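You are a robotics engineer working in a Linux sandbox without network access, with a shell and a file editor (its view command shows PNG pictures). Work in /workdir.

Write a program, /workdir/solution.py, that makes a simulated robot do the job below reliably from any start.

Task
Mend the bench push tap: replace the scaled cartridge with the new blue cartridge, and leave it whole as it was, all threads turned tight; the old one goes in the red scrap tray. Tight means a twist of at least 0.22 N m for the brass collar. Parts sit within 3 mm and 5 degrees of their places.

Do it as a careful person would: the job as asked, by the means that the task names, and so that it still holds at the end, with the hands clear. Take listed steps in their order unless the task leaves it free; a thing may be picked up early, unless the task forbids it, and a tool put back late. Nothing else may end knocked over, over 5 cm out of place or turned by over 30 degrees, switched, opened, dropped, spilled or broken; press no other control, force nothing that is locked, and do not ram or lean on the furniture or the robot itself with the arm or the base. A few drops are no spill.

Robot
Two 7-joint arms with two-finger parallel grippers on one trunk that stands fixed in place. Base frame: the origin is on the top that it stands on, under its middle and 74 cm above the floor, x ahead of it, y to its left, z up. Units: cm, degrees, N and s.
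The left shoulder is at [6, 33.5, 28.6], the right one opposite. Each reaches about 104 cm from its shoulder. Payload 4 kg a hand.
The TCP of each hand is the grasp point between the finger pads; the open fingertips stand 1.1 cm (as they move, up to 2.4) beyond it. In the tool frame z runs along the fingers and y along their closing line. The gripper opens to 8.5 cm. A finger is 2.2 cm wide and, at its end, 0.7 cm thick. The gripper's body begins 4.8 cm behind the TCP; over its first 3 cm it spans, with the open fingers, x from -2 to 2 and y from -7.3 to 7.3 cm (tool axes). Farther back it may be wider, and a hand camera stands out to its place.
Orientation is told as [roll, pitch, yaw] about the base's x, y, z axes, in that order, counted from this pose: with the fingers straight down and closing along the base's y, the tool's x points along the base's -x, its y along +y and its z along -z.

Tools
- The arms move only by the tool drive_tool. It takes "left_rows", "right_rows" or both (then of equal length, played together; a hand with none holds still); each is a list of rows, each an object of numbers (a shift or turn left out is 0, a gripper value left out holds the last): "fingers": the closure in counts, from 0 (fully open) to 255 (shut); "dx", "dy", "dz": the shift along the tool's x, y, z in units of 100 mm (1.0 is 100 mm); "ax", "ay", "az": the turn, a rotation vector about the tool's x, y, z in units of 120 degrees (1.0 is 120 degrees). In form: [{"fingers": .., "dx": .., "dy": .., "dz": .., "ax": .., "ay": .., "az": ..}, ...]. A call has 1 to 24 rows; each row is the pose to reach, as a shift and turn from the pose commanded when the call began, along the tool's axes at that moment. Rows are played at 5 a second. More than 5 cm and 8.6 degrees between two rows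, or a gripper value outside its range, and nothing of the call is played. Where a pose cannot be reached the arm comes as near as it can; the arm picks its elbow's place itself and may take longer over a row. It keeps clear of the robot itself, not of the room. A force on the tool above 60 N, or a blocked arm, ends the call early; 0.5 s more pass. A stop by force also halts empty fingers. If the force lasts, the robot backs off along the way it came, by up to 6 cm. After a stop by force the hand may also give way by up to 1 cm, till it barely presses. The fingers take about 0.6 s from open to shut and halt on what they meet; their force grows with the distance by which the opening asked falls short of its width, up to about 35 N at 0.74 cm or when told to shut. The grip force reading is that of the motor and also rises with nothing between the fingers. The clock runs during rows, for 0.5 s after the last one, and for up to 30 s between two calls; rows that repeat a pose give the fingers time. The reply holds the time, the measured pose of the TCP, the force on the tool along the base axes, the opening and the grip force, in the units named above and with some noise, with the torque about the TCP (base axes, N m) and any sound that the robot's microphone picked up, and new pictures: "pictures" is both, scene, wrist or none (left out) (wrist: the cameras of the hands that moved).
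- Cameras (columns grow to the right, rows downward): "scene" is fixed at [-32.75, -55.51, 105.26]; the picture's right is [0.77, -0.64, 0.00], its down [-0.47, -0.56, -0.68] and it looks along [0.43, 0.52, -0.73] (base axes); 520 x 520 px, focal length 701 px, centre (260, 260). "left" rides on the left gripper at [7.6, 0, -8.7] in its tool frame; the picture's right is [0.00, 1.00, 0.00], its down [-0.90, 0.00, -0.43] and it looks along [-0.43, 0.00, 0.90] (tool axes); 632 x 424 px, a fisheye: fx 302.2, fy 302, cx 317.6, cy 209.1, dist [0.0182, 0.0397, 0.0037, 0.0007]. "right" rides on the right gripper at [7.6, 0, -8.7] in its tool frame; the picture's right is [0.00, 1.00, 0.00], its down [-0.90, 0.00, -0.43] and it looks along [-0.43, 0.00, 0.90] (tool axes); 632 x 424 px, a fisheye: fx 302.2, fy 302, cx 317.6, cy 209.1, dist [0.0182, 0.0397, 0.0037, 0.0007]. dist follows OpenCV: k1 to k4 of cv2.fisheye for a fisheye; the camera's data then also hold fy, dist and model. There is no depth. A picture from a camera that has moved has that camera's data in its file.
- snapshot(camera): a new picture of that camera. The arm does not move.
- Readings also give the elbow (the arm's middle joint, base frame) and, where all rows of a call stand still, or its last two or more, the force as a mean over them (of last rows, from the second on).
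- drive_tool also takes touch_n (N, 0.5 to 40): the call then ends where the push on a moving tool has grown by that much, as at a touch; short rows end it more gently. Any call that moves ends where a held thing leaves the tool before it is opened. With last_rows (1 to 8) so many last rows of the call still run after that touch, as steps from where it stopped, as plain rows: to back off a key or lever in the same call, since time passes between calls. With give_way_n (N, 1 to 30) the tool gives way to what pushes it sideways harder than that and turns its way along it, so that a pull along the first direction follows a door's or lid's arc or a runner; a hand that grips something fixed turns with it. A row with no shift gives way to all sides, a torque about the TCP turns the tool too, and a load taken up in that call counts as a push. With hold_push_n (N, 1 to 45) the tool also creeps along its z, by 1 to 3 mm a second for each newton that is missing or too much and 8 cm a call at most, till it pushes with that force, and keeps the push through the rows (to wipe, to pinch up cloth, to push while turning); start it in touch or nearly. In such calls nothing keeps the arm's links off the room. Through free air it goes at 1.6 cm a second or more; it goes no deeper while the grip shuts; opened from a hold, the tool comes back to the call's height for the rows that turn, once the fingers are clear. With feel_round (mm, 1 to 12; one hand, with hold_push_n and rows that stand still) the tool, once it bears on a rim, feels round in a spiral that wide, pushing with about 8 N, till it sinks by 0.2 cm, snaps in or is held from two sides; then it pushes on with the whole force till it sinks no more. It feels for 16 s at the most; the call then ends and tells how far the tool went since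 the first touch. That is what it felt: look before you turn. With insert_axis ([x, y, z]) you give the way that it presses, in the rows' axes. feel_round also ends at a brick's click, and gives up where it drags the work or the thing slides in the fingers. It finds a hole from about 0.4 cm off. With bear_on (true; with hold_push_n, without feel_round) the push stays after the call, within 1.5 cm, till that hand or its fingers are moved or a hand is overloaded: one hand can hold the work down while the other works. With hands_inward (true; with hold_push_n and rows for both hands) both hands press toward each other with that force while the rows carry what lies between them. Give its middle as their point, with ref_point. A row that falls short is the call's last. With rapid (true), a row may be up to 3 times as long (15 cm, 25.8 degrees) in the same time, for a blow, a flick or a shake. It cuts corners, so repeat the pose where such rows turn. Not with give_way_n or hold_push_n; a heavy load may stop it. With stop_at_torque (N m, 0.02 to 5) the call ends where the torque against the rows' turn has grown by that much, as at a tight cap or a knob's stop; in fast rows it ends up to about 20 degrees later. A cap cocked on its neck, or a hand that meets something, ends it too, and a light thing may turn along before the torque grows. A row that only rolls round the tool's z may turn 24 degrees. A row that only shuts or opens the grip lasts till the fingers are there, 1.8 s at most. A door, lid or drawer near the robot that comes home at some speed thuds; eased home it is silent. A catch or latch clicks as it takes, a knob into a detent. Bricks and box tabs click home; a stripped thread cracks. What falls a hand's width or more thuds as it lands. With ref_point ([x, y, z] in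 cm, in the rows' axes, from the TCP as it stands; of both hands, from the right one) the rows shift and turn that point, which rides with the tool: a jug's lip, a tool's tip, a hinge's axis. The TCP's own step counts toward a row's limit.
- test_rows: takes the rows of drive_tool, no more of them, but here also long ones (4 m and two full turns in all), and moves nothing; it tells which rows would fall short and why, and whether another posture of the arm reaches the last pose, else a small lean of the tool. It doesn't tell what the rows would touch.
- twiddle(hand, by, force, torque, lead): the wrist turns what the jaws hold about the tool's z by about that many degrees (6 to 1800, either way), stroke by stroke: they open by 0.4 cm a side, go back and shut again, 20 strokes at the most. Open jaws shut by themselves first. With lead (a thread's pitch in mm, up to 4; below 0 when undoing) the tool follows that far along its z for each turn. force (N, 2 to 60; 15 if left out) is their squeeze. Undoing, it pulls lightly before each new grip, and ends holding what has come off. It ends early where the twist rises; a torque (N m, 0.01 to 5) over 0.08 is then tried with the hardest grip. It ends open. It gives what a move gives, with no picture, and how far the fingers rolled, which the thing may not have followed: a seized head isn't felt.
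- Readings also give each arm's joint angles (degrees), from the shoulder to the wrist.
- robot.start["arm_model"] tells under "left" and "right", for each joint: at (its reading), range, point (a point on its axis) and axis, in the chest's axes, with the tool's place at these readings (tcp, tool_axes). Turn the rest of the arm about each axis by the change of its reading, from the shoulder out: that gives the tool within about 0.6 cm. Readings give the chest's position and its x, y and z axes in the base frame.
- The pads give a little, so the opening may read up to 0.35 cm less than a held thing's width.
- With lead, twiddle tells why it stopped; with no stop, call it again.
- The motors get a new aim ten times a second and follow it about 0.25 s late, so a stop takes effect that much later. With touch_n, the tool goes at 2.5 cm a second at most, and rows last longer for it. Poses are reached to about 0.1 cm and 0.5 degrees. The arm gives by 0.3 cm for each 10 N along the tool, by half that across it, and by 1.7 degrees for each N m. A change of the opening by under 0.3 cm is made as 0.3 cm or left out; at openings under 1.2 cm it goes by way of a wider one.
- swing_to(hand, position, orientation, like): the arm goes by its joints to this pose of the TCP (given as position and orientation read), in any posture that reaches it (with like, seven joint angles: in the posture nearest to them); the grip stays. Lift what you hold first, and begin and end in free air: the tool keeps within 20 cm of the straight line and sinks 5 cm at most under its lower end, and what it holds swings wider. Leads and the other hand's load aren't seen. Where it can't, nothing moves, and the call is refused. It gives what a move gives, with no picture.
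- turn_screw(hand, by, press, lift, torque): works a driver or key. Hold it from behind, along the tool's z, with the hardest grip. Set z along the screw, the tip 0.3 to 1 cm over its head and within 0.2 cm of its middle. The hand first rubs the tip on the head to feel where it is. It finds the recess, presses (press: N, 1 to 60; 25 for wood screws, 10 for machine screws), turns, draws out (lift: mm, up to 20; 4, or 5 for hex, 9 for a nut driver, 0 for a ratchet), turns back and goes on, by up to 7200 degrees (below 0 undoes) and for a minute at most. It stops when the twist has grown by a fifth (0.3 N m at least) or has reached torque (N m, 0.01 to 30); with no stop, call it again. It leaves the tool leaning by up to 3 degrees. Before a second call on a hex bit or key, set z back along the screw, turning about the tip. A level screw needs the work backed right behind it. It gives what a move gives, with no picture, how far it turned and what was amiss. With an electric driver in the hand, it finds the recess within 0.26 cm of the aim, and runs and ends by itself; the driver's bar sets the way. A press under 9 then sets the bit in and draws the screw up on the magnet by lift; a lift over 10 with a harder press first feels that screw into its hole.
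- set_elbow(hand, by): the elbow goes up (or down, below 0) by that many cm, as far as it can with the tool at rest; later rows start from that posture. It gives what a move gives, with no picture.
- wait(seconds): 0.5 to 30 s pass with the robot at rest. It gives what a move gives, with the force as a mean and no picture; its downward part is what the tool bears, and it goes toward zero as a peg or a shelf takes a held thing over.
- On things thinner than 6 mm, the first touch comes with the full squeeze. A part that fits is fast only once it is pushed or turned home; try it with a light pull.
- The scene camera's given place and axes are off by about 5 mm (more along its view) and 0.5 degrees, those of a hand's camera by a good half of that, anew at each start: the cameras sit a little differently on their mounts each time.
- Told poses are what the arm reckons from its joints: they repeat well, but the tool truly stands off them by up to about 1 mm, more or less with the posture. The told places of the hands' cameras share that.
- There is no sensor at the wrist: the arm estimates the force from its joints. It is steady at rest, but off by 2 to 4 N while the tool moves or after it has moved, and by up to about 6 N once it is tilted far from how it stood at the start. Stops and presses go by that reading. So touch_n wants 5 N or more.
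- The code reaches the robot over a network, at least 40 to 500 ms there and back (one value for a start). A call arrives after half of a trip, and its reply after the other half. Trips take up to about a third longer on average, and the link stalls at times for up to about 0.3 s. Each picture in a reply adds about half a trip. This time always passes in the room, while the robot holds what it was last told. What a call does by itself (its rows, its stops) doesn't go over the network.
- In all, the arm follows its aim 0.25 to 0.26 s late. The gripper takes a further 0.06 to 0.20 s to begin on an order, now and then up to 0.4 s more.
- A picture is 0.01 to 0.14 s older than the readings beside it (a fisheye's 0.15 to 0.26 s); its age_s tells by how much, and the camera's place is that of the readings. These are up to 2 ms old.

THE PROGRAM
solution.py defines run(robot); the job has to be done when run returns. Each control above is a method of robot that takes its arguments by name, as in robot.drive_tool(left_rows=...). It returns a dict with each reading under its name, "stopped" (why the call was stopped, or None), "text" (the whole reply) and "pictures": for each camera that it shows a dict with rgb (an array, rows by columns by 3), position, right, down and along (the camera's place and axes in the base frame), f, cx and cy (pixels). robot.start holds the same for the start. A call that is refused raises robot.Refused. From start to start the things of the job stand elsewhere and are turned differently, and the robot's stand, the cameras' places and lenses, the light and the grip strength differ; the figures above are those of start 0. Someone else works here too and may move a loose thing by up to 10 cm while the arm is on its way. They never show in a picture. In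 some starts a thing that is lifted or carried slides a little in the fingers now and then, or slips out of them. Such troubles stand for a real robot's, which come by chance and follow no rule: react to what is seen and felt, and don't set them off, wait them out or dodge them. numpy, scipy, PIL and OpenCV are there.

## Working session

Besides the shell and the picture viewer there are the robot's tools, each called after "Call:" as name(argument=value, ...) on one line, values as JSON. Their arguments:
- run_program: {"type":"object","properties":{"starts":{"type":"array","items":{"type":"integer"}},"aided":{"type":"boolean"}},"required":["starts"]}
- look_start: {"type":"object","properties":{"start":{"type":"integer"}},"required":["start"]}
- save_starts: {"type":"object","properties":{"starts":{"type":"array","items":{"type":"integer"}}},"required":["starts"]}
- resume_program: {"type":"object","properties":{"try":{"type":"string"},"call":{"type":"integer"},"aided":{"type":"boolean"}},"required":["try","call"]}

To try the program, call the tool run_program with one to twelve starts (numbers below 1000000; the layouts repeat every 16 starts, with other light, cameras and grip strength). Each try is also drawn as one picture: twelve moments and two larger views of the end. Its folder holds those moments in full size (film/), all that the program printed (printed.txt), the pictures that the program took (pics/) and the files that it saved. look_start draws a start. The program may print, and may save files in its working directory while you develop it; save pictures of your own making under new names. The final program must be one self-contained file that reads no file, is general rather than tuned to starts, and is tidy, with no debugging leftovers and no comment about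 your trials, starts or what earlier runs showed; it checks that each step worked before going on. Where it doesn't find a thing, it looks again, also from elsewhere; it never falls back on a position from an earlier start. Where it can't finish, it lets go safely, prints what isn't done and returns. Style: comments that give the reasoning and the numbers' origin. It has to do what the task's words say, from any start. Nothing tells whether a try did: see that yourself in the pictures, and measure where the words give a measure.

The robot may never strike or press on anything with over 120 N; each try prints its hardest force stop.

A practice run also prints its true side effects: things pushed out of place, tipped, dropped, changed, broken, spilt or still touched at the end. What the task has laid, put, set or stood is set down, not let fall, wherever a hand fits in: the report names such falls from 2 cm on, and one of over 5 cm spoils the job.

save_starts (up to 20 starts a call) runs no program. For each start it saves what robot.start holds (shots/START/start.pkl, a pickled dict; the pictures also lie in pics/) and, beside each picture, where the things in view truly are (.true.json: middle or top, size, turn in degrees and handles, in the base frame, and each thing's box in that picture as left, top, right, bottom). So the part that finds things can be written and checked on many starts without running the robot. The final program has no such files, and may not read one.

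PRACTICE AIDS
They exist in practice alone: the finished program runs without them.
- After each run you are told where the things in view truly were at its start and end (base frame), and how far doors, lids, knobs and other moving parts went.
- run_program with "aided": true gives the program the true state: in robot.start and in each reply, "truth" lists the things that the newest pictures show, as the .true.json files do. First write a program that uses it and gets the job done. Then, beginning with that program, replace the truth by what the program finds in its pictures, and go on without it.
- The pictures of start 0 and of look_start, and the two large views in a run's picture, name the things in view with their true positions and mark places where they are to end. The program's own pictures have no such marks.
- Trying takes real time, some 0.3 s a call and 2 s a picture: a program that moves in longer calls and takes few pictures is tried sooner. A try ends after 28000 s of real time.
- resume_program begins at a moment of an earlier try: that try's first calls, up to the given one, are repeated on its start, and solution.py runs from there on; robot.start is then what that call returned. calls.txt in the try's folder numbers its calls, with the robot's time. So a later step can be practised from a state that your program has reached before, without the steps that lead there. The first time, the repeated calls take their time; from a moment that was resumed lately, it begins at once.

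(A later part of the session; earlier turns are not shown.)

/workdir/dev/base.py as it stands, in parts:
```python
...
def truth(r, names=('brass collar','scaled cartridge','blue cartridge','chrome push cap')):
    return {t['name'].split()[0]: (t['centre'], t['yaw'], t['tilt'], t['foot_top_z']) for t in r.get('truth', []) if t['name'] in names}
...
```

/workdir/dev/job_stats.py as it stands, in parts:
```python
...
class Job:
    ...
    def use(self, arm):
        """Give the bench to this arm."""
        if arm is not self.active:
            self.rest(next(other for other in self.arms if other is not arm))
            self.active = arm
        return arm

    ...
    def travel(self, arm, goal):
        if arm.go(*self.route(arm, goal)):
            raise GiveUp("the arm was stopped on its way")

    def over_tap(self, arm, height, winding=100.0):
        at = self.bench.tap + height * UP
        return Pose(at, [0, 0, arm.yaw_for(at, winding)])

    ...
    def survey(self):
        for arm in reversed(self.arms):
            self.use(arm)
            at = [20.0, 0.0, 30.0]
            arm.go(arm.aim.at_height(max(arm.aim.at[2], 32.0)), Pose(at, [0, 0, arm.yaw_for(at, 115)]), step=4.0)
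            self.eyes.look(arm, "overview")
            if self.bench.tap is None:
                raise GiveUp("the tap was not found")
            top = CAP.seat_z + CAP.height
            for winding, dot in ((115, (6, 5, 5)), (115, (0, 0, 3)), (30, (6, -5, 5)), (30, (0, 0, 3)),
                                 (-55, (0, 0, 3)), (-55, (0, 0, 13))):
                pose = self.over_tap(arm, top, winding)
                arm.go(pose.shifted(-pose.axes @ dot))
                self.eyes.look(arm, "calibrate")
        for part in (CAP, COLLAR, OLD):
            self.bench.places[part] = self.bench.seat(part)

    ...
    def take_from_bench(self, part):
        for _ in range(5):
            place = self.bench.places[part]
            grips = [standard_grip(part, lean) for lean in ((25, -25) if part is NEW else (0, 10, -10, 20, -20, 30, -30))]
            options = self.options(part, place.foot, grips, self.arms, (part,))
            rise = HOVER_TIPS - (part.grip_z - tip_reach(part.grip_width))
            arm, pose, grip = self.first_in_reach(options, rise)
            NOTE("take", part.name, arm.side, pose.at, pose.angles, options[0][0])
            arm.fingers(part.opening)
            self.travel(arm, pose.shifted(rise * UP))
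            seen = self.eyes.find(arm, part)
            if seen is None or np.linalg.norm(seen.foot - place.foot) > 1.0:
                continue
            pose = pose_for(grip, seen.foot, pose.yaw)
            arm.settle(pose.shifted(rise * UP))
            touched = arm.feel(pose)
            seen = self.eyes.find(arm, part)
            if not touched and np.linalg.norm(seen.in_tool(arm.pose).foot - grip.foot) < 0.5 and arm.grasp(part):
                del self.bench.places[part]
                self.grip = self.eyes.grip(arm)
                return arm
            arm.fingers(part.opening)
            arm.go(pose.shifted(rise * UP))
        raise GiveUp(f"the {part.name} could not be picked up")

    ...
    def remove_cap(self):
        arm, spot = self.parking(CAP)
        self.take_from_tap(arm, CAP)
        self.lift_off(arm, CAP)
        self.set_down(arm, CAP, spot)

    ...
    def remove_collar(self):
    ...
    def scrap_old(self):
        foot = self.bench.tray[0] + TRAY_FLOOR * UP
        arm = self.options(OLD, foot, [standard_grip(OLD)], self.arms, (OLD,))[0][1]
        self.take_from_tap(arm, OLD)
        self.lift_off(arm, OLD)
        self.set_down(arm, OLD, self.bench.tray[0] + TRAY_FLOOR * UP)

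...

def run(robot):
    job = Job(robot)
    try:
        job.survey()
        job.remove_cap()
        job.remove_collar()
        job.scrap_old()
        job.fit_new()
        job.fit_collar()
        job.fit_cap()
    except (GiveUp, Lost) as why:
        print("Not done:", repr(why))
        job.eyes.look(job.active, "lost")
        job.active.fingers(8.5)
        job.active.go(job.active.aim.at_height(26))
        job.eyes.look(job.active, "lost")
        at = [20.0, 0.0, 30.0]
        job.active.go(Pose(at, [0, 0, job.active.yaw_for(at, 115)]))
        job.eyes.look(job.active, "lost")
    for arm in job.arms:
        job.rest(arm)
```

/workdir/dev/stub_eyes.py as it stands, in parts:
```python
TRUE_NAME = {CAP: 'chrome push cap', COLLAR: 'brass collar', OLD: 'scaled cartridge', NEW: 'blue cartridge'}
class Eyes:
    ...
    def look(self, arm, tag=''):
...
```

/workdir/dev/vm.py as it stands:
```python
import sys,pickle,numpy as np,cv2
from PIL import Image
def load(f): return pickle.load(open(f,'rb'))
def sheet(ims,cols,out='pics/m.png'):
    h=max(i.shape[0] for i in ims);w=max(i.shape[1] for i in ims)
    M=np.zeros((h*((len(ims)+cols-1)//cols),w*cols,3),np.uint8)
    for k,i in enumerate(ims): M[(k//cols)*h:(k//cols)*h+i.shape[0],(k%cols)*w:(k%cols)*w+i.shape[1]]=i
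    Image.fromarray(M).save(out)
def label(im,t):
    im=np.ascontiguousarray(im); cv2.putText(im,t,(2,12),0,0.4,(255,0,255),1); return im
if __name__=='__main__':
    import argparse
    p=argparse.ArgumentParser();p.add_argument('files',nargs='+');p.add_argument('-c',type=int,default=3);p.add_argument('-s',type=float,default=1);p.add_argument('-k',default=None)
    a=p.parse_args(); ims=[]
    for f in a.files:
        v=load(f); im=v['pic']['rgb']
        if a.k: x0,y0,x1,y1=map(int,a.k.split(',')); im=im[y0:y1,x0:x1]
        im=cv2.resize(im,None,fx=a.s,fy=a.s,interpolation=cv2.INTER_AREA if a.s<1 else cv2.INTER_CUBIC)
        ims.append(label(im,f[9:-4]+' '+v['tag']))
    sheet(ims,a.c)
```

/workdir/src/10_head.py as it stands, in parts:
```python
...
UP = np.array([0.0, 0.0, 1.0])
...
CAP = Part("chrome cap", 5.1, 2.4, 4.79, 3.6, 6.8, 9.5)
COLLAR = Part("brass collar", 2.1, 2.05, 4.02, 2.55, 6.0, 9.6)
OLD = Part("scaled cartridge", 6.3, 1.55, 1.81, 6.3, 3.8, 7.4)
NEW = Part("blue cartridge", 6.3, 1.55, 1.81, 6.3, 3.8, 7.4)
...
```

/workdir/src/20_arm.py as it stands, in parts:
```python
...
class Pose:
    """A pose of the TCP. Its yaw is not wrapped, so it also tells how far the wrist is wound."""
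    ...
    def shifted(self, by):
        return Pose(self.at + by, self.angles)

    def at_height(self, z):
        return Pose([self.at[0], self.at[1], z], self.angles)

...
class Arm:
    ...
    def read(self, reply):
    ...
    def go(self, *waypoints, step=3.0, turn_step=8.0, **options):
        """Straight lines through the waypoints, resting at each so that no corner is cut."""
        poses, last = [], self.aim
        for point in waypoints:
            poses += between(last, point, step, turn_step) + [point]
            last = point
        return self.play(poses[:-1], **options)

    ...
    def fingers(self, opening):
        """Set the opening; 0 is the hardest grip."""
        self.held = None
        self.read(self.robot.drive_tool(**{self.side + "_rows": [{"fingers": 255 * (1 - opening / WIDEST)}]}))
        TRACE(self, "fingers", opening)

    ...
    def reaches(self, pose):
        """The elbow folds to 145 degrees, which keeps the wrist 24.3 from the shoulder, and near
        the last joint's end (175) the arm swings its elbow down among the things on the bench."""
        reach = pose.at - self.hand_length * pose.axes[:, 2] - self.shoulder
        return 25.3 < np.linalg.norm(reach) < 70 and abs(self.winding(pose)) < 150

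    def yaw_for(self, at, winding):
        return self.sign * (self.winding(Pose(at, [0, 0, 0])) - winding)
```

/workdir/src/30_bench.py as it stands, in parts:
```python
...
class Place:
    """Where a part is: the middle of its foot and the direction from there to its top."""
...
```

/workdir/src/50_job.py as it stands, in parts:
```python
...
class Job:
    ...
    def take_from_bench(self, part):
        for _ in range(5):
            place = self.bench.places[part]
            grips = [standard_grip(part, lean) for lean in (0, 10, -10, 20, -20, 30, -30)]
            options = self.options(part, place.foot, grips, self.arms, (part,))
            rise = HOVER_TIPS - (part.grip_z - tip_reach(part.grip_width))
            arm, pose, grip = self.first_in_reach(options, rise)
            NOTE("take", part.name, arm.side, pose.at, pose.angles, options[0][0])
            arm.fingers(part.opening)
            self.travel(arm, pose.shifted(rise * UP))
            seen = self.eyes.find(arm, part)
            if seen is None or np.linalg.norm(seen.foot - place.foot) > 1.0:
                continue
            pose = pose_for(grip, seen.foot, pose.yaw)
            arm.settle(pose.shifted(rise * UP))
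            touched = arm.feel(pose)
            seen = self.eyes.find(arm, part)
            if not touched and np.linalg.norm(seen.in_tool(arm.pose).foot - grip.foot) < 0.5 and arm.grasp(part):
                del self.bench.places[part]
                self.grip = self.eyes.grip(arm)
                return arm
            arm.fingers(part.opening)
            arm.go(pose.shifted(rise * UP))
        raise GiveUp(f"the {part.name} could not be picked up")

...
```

```bash
cd /workdir && python - <<'E'
j=open('dev/job_stats.py').read()
j=j[:j.index('def run(robot):')]
j=j.replace("for lean in ((25, -25) if part is NEW else (0, 10, -10, 20, -20, 30, -30))]","for lean in (0, 10, -10, 20, -20, 30, -30)]")
j=j.replace("""            for winding, dot in""","""            if arm.side == 'left' or True:
              for winding, dot in""").replace("""                pose = self.over_tap(arm, top, winding)
                arm.go(pose.shifted(-pose.axes @ dot))
                self.eyes.look(arm, "calibrate")""","""                pose = self.over_tap(arm, top, winding)
                arm.go(pose.shifted(-pose.axes @ dot))
                self.eyes.look(arm, "calibrate")""")
j+='''
def run(robot):
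    job = Job(robot)
    rng = np.random.default_rng(int(robot.start['pictures']['scene']['rgb'].sum()) % 100000)
    job.eyes.place = lambda part, f=job.eyes.place: _safe(f, part)
    job.survey()
    def drop(arm, part, foot):
        tilt = rng.choice([0, 0, 35]) if part in (OLD, NEW) else rng.choice([0, 45, 60])
        at = np.array([rng.uniform(14, 21), rng.choice([-1, 1]) * rng.uniform(7, 12), 17.0]) if tilt else job.bench.tap + [rng.uniform(-4, 4), rng.uniform(-4, 4), 16.5 + part.grip_z]
        if tilt: at[2] = 22
        arm.go(arm.aim.at_height(24), Pose([at[0], at[1], 24], [0, 0, arm.yaw_for(at, 100)]))
        arm.go(Pose(at, [0, tilt * 0.7, arm.yaw_for(at, 100)]))
        arm.fingers(7.0)
        robot.wait(seconds=3)
        job.bench.places.pop(part, None)
        arm.go(Pose([at[0], at[1], 30], [0, 0, arm.yaw_for(at, 100)]))
        for at in ([20, 0, 30], [20, 14, 26], [20, -14, 26]):
            if not arm.reaches(Pose(at, [0, 0, arm.yaw_for(at, 115)])): continue
            arm.go(Pose(at, [0, 0, arm.yaw_for(at, 115)]))
            job.eyes.look(arm, "fallen " + part.name)
        t = job.eyes.truth.get(TRUE_NAME[part])
        print(part.name, tilt, t and (t['centre'], t['tilt'], t['yaw']))
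    job.set_down = drop
    try:
        job.remove_cap(); job.remove_collar(); job.scrap_old()
        arm = job.take_from_bench(NEW); drop(arm, NEW, None)
        for arm in job.arms:
            job.use(arm)
            for part in (CAP, COLLAR, OLD, NEW):
                arm.go(arm.aim.at_height(30), Pose([20, 0, 30], [0, 0, arm.yaw_for(np.array([20, 0, 30.]), 115)]))
                if part is CAP: job.eyes.look(arm, "fallen all"); T = job.eyes.truth
                t = T.get(TRUE_NAME[part])
                if not t: continue
                at = np.array([np.clip(t['centre'][0], 10, 22), np.clip(t['centre'][1], -22, 22), 15.0])
                pose = Pose(at, [0, 0, arm.yaw_for(at, 90)])
                if arm.reaches(pose) and np.linalg.norm((at - job.bench.tap)[:2]) > 0:
                    job.travel(arm, pose); job.eyes.look(arm, "fallen near " + part.name)
    except (GiveUp, Lost) as why:
        print(repr(why))
def _safe(f, part):
    try: return f(part)
    except GiveUp: return Place(np.array([0, 0, 0.]), UP)
'''
open('dev/job_drop.py','w').write(j)
E
cat src/10_head.py dev/trace.py src/20_arm.py src/30_bench.py dev/stub_eyes.py dev/job_drop.py > solution.py;python -c "import ast;ast.parse(open('solution.py').read())"
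```

```text
(no output)
```

Call:
run_program(starts=[0,3,4,7,8,9,12,14], aided=true)

```text
start 0: the program ran to its end; ended at 332 s after 186 calls; force stops 0; side effects: pt worn was dropped, not set down; picture: runs/017_start0/film.png
truly, at the start (base frame, cm): blue cartridge middle [13.8, -15.9, 3.2], turned -1.0 degrees; chrome push cap middle [19.0, -1.0, 12.1], turned -90.0 degrees; scrap top [15.0, 19.0, 0.4], turned -87.0 degrees; push tap leaflet middle [35.1, -3.4, 13.3], turned -96.0 degrees; red scrap tray middle [15.0, 19.0, 1.6], turned -87.0 degrees
truly, at the end (base frame, cm): blue cartridge middle [22.4, -11.3, 1.5], turned -50.0 degrees; brass collar middle [7.1, 6.6, 1.1], turned -64.0 degrees; chrome push cap middle [20.8, -22.5, 2.4], turned 108.0 degrees; scaled cartridge middle [16.9, 8.2, 1.5], turned -28.0 degrees; scrap top [15.0, 19.2, 0.4], turned -87.0 degrees; push tap leaflet middle [35.1, -3.4, 13.3], turned -96.0 degrees; tank hood middle [18.5, -40.5, 1.7], turned -86.0 degrees; red scrap tray middle [15.0, 19.2, 1.6], turned -87.0 degrees; dispenser tank body middle [18.5, -51.0, 7.6], turned -90.0 degrees; orange lock knob middle [6.5, -43.5, 0.7], turned 90.0 degrees; dispenser leaflet middle [38.9, -66.0, 13.3], turned -90.0 degrees
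chrome cap 60 ([18.5, -12.1, 2.4], 90, -74.0)
brass collar 45 ([7.1, 6.6, 1.1], 180, -64.0)
scaled cartridge 0 ([16.9, 8.2, 1.5], 84, -28.0)
blue cartridge 0 ([22.4, -11.3, 1.5], 84, -50.0)

start 3: the program ran to its end; ended at 234 s after 135 calls; force stops 0; side effects: pt worn was dropped, not set down; picture: runs/017_start3/film.png
truly, at the start (base frame, cm): blue cartridge middle [9.4, -8.1, 3.2], turned -117.0 degrees; chrome push cap middle [19.0, -1.0, 12.1], turned -90.0 degrees; scrap top [15.0, 19.0, 0.4], turned -87.0 degrees; push tap leaflet middle [37.5, -10.5, 13.3], turned -85.0 degrees; red scrap tray middle [15.0, 19.0, 1.6], turned -87.0 degrees
truly, at the end (base frame, cm): blue cartridge middle [1.5, -19.5, 1.5], turned -82.0 degrees; brass collar middle [25.3, -12.4, 1.1], turned 144.0 degrees; chrome push cap middle [10.2, -15.5, 2.4], turned -50.0 degrees; scaled cartridge middle [10.2, 4.8, 1.5], turned -119.0 degrees; scrap top [15.0, 19.0, 0.4], turned -87.0 degrees; push tap leaflet middle [37.5, -10.5, 13.3], turned -85.0 degrees; tank hood middle [18.5, -40.5, 1.7], turned -86.0 degrees; dispenser tank body middle [18.5, -51.0, 7.6], turned -90.0 degrees; red scrap tray middle [15.0, 19.0, 1.6], turned -87.0 degrees
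chrome cap 0 ([10.2, -15.5, 2.4], 90, -50.0)
brass collar 0 ([25.3, -12.4, 1.1], 180, 144.0)
scaled cartridge 0 ([10.2, 4.8, 1.5], 84, -119.0)
GiveUp('no way to reach there')

start 4: the program crashed; ended at 240 s after 122 calls; force stops 0; side effects: pt worn is still touched; picture: runs/017_start4/film.png
truly, at the start (base frame, cm): blue cartridge middle [8.7, -16.7, 3.2], turned -111.0 degrees; chrome push cap middle [19.0, -1.0, 12.1], turned -90.0 degrees; scrap top [15.0, 19.0, 0.4], turned -87.0 degrees; push tap leaflet middle [36.5, 2.7, 13.3], turned -85.0 degrees; tank hood middle [18.5, -40.5, 1.7], turned -86.0 degrees
truly, at the end (base frame, cm): 
chrome cap 45 ([24.1, 6.1, 2.7], 103, -146.0)
brass collar 45 None
Traceback (most recent call last):
  File "solution.py", line 719, in run
    job.remove_cap(); job.remove_collar(); job.scrap_old()
                                           ~~~~~~~~~~~~~^^
  File "solution.py", line 652, in scrap_old
    self.lift_off(arm, OLD)
    ~~~~~~~~~~~~~^^^^^^^^^^
  File "solution.py", line 547, in lift_off
    self.eyes.grip(arm)
    ~~~~~~~~~~~~~~^^^^^
  File "solution.py", line 411, in grip
    return self.place(arm.held).in_tool(arm.pose)
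           ^^^^^^^^^^^^^^^^^^^^^^^^^^^^
AttributeError: 'NoneType' object has no attribute 'in_tool'

start 7: the program ran to its end; ended at 316 s after 185 calls; force stops 0; side effects: pt worn was dropped, not set down; picture: runs/017_start7/film.png
truly, at the start (base frame, cm): blue cartridge middle [5.7, -14.3, 3.2], turned -110.0 degrees; chrome push cap middle [19.0, -1.0, 12.1], turned -90.0 degrees; scrap top [15.0, 19.0, 0.4], turned -87.0 degrees; push tap leaflet middle [39.7, -8.3, 13.3], turned -90.0 degrees
truly, at the end (base frame, cm): blue cartridge middle [18.7, 11.0, 1.5], turned -110.0 degrees; brass collar middle [2.8, 7.5, 1.1], turned -45.0 degrees; chrome push cap middle [15.3, -19.7, 2.4], turned -81.0 degrees; scaled cartridge middle [12.1, -8.0, 1.5], turned -100.0 degrees; scrap top [15.0, 19.0, 0.4], turned -87.0 degrees; red scrap tray middle [15.0, 19.0, 1.6], turned -87.0 degrees; push tap leaflet middle [39.7, -8.3, 13.3], turned -90.0 degrees; dispenser tank body middle [18.5, -51.0, 7.6], turned -90.0 degrees; dispenser leaflet middle [38.9, -66.0, 13.3], turned -90.0 degrees
chrome cap 0 ([15.3, -19.7, 2.4], 90, -81.0)
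brass collar 45 ([2.8, 7.5, 1.1], 180, -45.0)
scaled cartridge 35 ([12.1, -8.0, 1.5], 84, -100.0)
blue cartridge 0 ([18.7, 11.0, 1.5], 84, -110.0)

start 8: the program ran to its end; ended at 247 s after 147 calls; force stops 0; side effects: pt worn was dropped, not set down; picture: runs/017_start8/film.png
truly, at the start (base frame, cm): blue cartridge middle [9.0, -21.2, 3.2], turned 67.0 degrees; chrome push cap middle [19.0, -1.0, 12.1], turned -90.0 degrees; scrap top [15.0, 19.0, 0.4], turned -87.0 degrees; push tap leaflet middle [34.7, -9.3, 13.3], turned -91.0 degrees; red scrap tray middle [15.0, 19.0, 1.6], turned -87.0 degrees
truly, at the end (base frame, cm): blue cartridge middle [9.3, -3.0, 1.5], turned 60.0 degrees; brass collar middle [5.5, 5.0, 1.1], turned -49.0 degrees; chrome push cap middle [23.4, 11.1, 3.1], turned -58.0 degrees; scaled cartridge middle [25.1, -2.4, 3.3], turned -101.0 degrees; scrap top [15.0, 19.0, 0.4], turned -87.0 degrees; push tap leaflet middle [34.7, -9.3, 13.3], turned -91.0 degrees; red scrap tray middle [15.0, 19.0, 1.6], turned -87.0 degrees; dispenser tank body middle [18.5, -51.0, 7.6], turned -90.0 degrees; dispenser leaflet middle [38.9, -66.0, 13.3], turned -90.0 degrees; tank hood middle [18.5, -40.5, 1.7], turned -86.0 degrees
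chrome cap 45 ([23.4, 11.2, 3.1], 155, -58.0)
brass collar 45 ([5.5, 5.0, 1.1], 180, -49.0)
scaled cartridge 0 ([25.1, -2.4, 3.3], 23, -101.0)
Lost()

start 9: the program ran to its end; ended at 307 s after 198 calls; force stops 0; side effects: pt cap on the floor; pt worn was dropped, not set down; picture: runs/017_start9/film.png
truly, at the start (base frame, cm): blue cartridge middle [22.5, -22.9, 3.2], turned 146.0 degrees; chrome push cap middle [19.0, -1.0, 12.1], turned -90.0 degrees; scrap top [15.0, 19.0, 0.4], turned -87.0 degrees; push tap leaflet middle [38.0, -10.3, 13.3], turned -91.0 degrees; red scrap tray middle [15.0, 19.0, 1.6], turned -87.0 degrees; dispenser tank body middle [18.5, -51.0, 7.6], turned -90.0 degrees; tank hood middle [18.5, -40.5, 1.7], turned -86.0 degrees
truly, at the end (base frame, cm): blue cartridge middle [12.6, -4.5, 1.6], turned -71.0 degrees; brass collar middle [28.9, -66.6, 2.1], turned 76.0 degrees; scaled cartridge middle [17.9, 8.5, 1.5], turned -66.0 degrees; scrap top [14.9, 19.4, 0.4], turned -87.0 degrees; push tap leaflet middle [38.0, -10.3, 13.3], turned -91.0 degrees; red scrap tray middle [14.9, 19.4, 1.6], turned -87.0 degrees; dispenser tank body middle [18.5, -51.0, 7.6], turned -90.0 degrees; tank hood middle [18.5, -40.5, 1.7], turned -86.0 degrees; dispenser leaflet middle [38.9, -66.0, 13.3], turned -90.0 degrees; orange lock knob middle [6.5, -43.5, 0.7], turned 90.0 degrees
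chrome cap 0 ([3.3, 0.7, -71.6], 90, -26.0)
brass collar 60 ([28.9, -66.6, 2.1], 123, 76.0)
scaled cartridge 0 ([17.9, 8.5, 1.5], 84, -66.0)
blue cartridge 0 ([12.6, -4.5, 1.6], 96, -71.0)

start 12: the program crashed; ended at 197 s after 122 calls; force stops 0; side effects: pt scrap was pushed out of place; pt worn is still touched; picture: runs/017_start12/film.png
truly, at the start (base frame, cm): blue cartridge middle [10.6, -15.3, 3.2], turned -170.0 degrees; chrome push cap middle [19.0, -1.0, 12.1], turned -90.0 degrees; scrap top [15.0, 19.0, 0.4], turned -87.0 degrees; push tap leaflet middle [38.5, -8.1, 13.3], turned -86.0 degrees
truly, at the end (base frame, cm): 
chrome cap 60 ([24.1, 11.4, 2.6], 180, -68.0)
brass collar 0 None
Traceback (most recent call last):
  File "solution.py", line 719, in run
    job.remove_cap(); job.remove_collar(); job.scrap_old()
                                           ~~~~~~~~~~~~~^^
  File "solution.py", line 652, in scrap_old
    self.lift_off(arm, OLD)
    ~~~~~~~~~~~~~^^^^^^^^^^
  File "solution.py", line 547, in lift_off
    self.eyes.grip(arm)
    ~~~~~~~~~~~~~~^^^^^
  File "solution.py", line 411, in grip
    return self.place(arm.held).in_tool(arm.pose)
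           ^^^^^^^^^^^^^^^^^^^^^^^^^^^^
AttributeError: 'NoneType' object has no attribute 'in_tool'

start 14: the program ran to its end; ended at 337 s after 180 calls; force stops 0; side effects: pt worn was dropped, not set down; picture: runs/017_start14/film.png
truly, at the start (base frame, cm): blue cartridge middle [24.6, 11.3, 3.2], turned -124.0 degrees; chrome push cap middle [19.0, -1.0, 12.1], turned -90.0 degrees; scrap top [15.0, 19.0, 0.4], turned -87.0 degrees; push tap leaflet middle [39.6, -1.1, 13.3], turned -90.0 degrees; red scrap tray middle [15.0, 19.0, 1.6], turned -87.0 degrees
truly, at the end (base frame, cm): blue cartridge middle [24.7, 1.8, 1.5], turned 179.0 degrees; brass collar middle [6.8, 6.0, 2.0], turned -68.0 degrees; chrome push cap middle [5.2, 16.2, 2.4], turned -127.0 degrees; scaled cartridge middle [8.4, -14.5, 1.5], turned -113.0 degrees; scrap top [15.0, 19.0, 0.4], turned -87.0 degrees; push tap leaflet middle [39.6, -1.1, 13.3], turned -90.0 degrees; red scrap tray middle [15.0, 19.0, 1.6], turned -87.0 degrees; dispenser tank body middle [18.5, -51.0, 7.6], turned -90.0 degrees; dispenser leaflet middle [38.9, -66.0, 13.3], turned -90.0 degrees; tank hood middle [18.5, -40.5, 1.7], turned -86.0 degrees
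chrome cap 0 ([5.2, 16.2, 2.4], 90, -127.0)
brass collar 45 ([6.8, 6.0, 2.0], 90, -68.0)
scaled cartridge 35 ([8.4, -14.5, 1.5], 84, -113.0)
blue cartridge 0 ([24.7, 1.8, 1.5], 84, 179.0)
```

```bash
cd /workdir && tail -n 17 runs/017_start12/log.txt | cut -c1-250; tail -n 17 runs/017_start4/log.txt | cut -c1-150
```

```text
 167.7 l play  [19.01, 1.25, 19.02] [0.0, 0.0, 11.9] F [-0.9, -0.9, -0.8] Tz 0.08 w 3.91 j7 105.0 ez 69.49  
 168.9 l fingers 7.0 [19.01, 1.25, 19.04] [0.0, 0.0, 11.9] F [-1.0, -0.7, 0.5] Tz 0.06 w 7.08 j7 105.0 ez 69.49  ['heard: thud']
 173.8 l play  [18.9, 1.29, 29.98] [-0.1, 0.0, 11.9] F [0.2, 0.2, 1.1] Tz -0.04 w 7.08 j7 102.0 ez 70.5  
 174.8 l play  [19.94, -0.06, 29.99] [-0.1, 0.1, -2.6] F [0.4, -0.9, 0.9] Tz -0.05 w 7.08 j7 117.5 ez 70.3  
   shot 22 fallen brass collar {}
 176.4 l play  [19.95, 14.01, 25.97] [-0.4, 0.2, 10.4] F [-0.4, 1.4, 1.1] Tz 0.0 w 7.08 j7 112.9 ez 70.29  
   shot 23 fallen brass collar {}
 179.2 l play  [19.93, -14.02, 25.95] [0.0, 0.3, -8.6] F [-0.5, 0.5, 0.5] Tz 0.04 w 7.08 j7 119.4 ez 66.09  
   shot 24 fallen brass collar {}
 184.3 l play  [31.92, 51.96, 45.04] [0.0, 0.3, 115.4] F [0.0, 0.7, 0.1] Tz 0.03 w 7.08 j7 88.9 ez 70.01  
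 189.7 r play  [19.03, -0.95, 36.18] [-0.2, -0.1, -11.5] F [0.1, 0.8, 0.2] Tz 0.08 w 8.52 j7 103.9 ez 70.52  
 191.5 r play  [18.94, -1.02, 18.44] [-0.3, -0.1, -11.5] F [0.1, 0.4, -0.1] Tz 0.06 w 8.52 j7 113.1 ez 68.99  
 192.9 r fingers 3.8 [18.93, -1.01, 18.48] [-0.2, -0.1, -11.5] F [1.3, 0.4, -1.3] Tz 0.03 w 3.84 j7 113.1 ez 69.1  
   shot 25 before scaled cartridge {}
 195.5 r play {'touch_n': 8.0} [19.0, -0.96, 13.71] [-0.2, -0.1, -11.5] F [0.1, 2.1, -1.8] Tz 0.05 w 3.84 j7 118.3 ez 67.69  
 196.7 r fingers  [19.0, -0.96, 13.73] [-0.2, -0.1, -11.5] F [0.2, 1.7, -1.1] Tz 0.04 w 1.75 j7 118.3 ez 67.8  
   shot 26 held scaled cartridge {}
 203.8 l play  [18.48, -7.62, 21.95] [0.0, 31.7, 6.7] F [-1.4, 0.4, -0.7] Tz 0.11 w 3.92 j7 128.6 ez 64.7  
 205.1 l fingers 7.0 [18.46, -7.66, 21.99] [-0.1, 31.6, 6.6] F [-1.8, 0.2, 0.7] Tz 0.07 w 7.0 j7 128.5 ez 64.8  ['heard: thud']
 210.8 l play  [18.48, -7.66, 30.01] [0.0, 0.0, 6.6] F [0.6, -0.5, 0.8] Tz -0.12 w 7.0 j7 99.9 ez 68.91  
 212.3 l play  [19.98, 0.06, 30.03] [-0.2, 0.0, -2.5] F [0.0, 1.2, -1.4] Tz -0.13 w 7.0 j7 115.2 ez 70.29  
   shot 22 fallen brass collar {}
 214.8 l play  [20.01, 14.06, 25.94] [-0.3, 0.2, 10.6] F [-0.7, 1.3, 2.1] Tz -0.1 w 7.0 j7 116.3 ez 70.39  
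   shot 23 fallen brass collar {}
 218.4 l play  [20.0, -13.99, 25.91] [0.3, 0.1, -8.8] F [-0.2, 1.2, 1.2] Tz -0.15 w 7.0 j7 114.0 ez 65.99  
   shot 24 fallen brass collar {}
 224.5 l play  [31.96, 52.03, 44.96] [0.0, 0.1, 115.6] F [-0.8, 1.1, 1.4] Tz -0.14 w 7.0 j7 102.6 ez 70.68  
 230.2 r play  [18.95, -0.96, 36.19] [0.1, 0.2, -12.3] F [0.4, 0.6, 1.0] Tz 0.12 w 8.52 j7 92.4 ez 70.2  
 232.3 r play  [19.01, -0.97, 18.44] [0.0, 0.2, -12.4] F [2.0, 0.6, 0.7] Tz 0.09 w 8.52 j7 79.0 ez 68.0  
 234.1 r fingers 3.8 [19.0, -0.98, 18.53] [0.2, 0.2, -12.3] F [1.7, 0.5, 0.9] Tz 0.11 w 3.76 j7 79.1 ez 68.0  
   shot 25 before scaled cartridge {}
 237.6 r play {'touch_n': 8.0} [19.04, -0.99, 13.65] [0.1, 0.2, -12.3] F [1.5, 0.7, 1.2] Tz 0.05 w 3.76 j7 73.4 ez 66.52  
 239.1 r fingers  [19.05, -1.01, 13.68] [0.1, 0.2, -12.3] F [1.7, 0.0, 1.5] Tz -0.09 w 1.76 j7 73.4 ez 66.6  
   shot 26 held scaled cartridge {}
```

View /workdir/runs/017_start12/film.png

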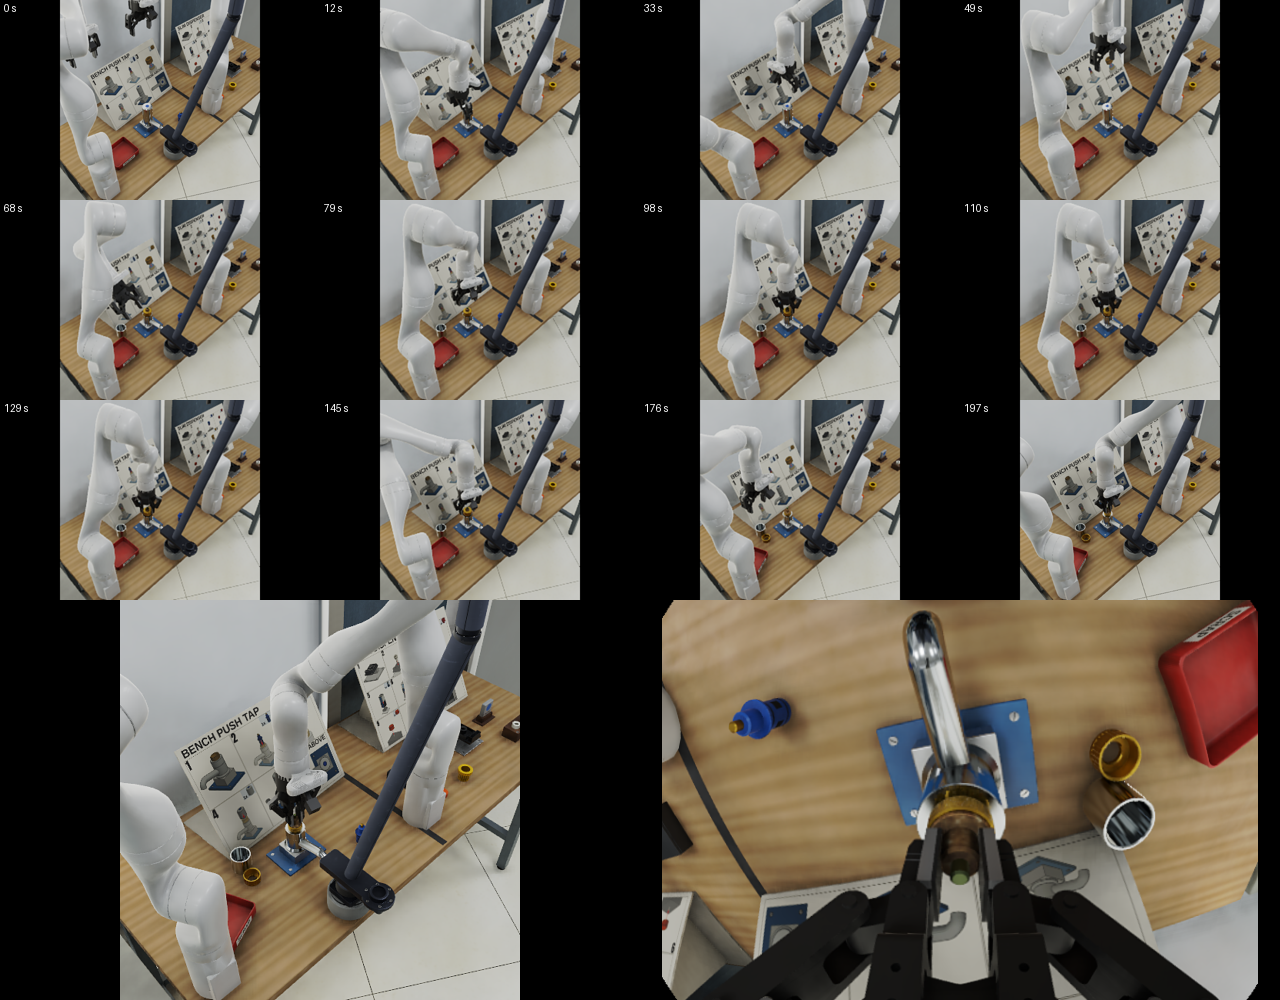

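```bash
cd /workdir && python - <<'E'
import sys; sys.path.insert(0,'dev')
from vm import *; import glob
ims=[]
for d in ['0','7','9','14']:
    V=[(f,load(f)) for f in sorted(glob.glob(f'runs/017_start{d}/v*.pkl'))]
    a=[(f,v) for f,v in V if v['tag']=='fallen all']
    n=[(f,v) for f,v in V if v['tag'].startswith('fallen near')]
    for f,v in [a[0],n[0],n[-1]]: ims.append(label(v['pic']['rgb'][:300,60:572],f[9:-4]+v['tag']))
sheet(ims,3)
E
```

```text
(no output)
```

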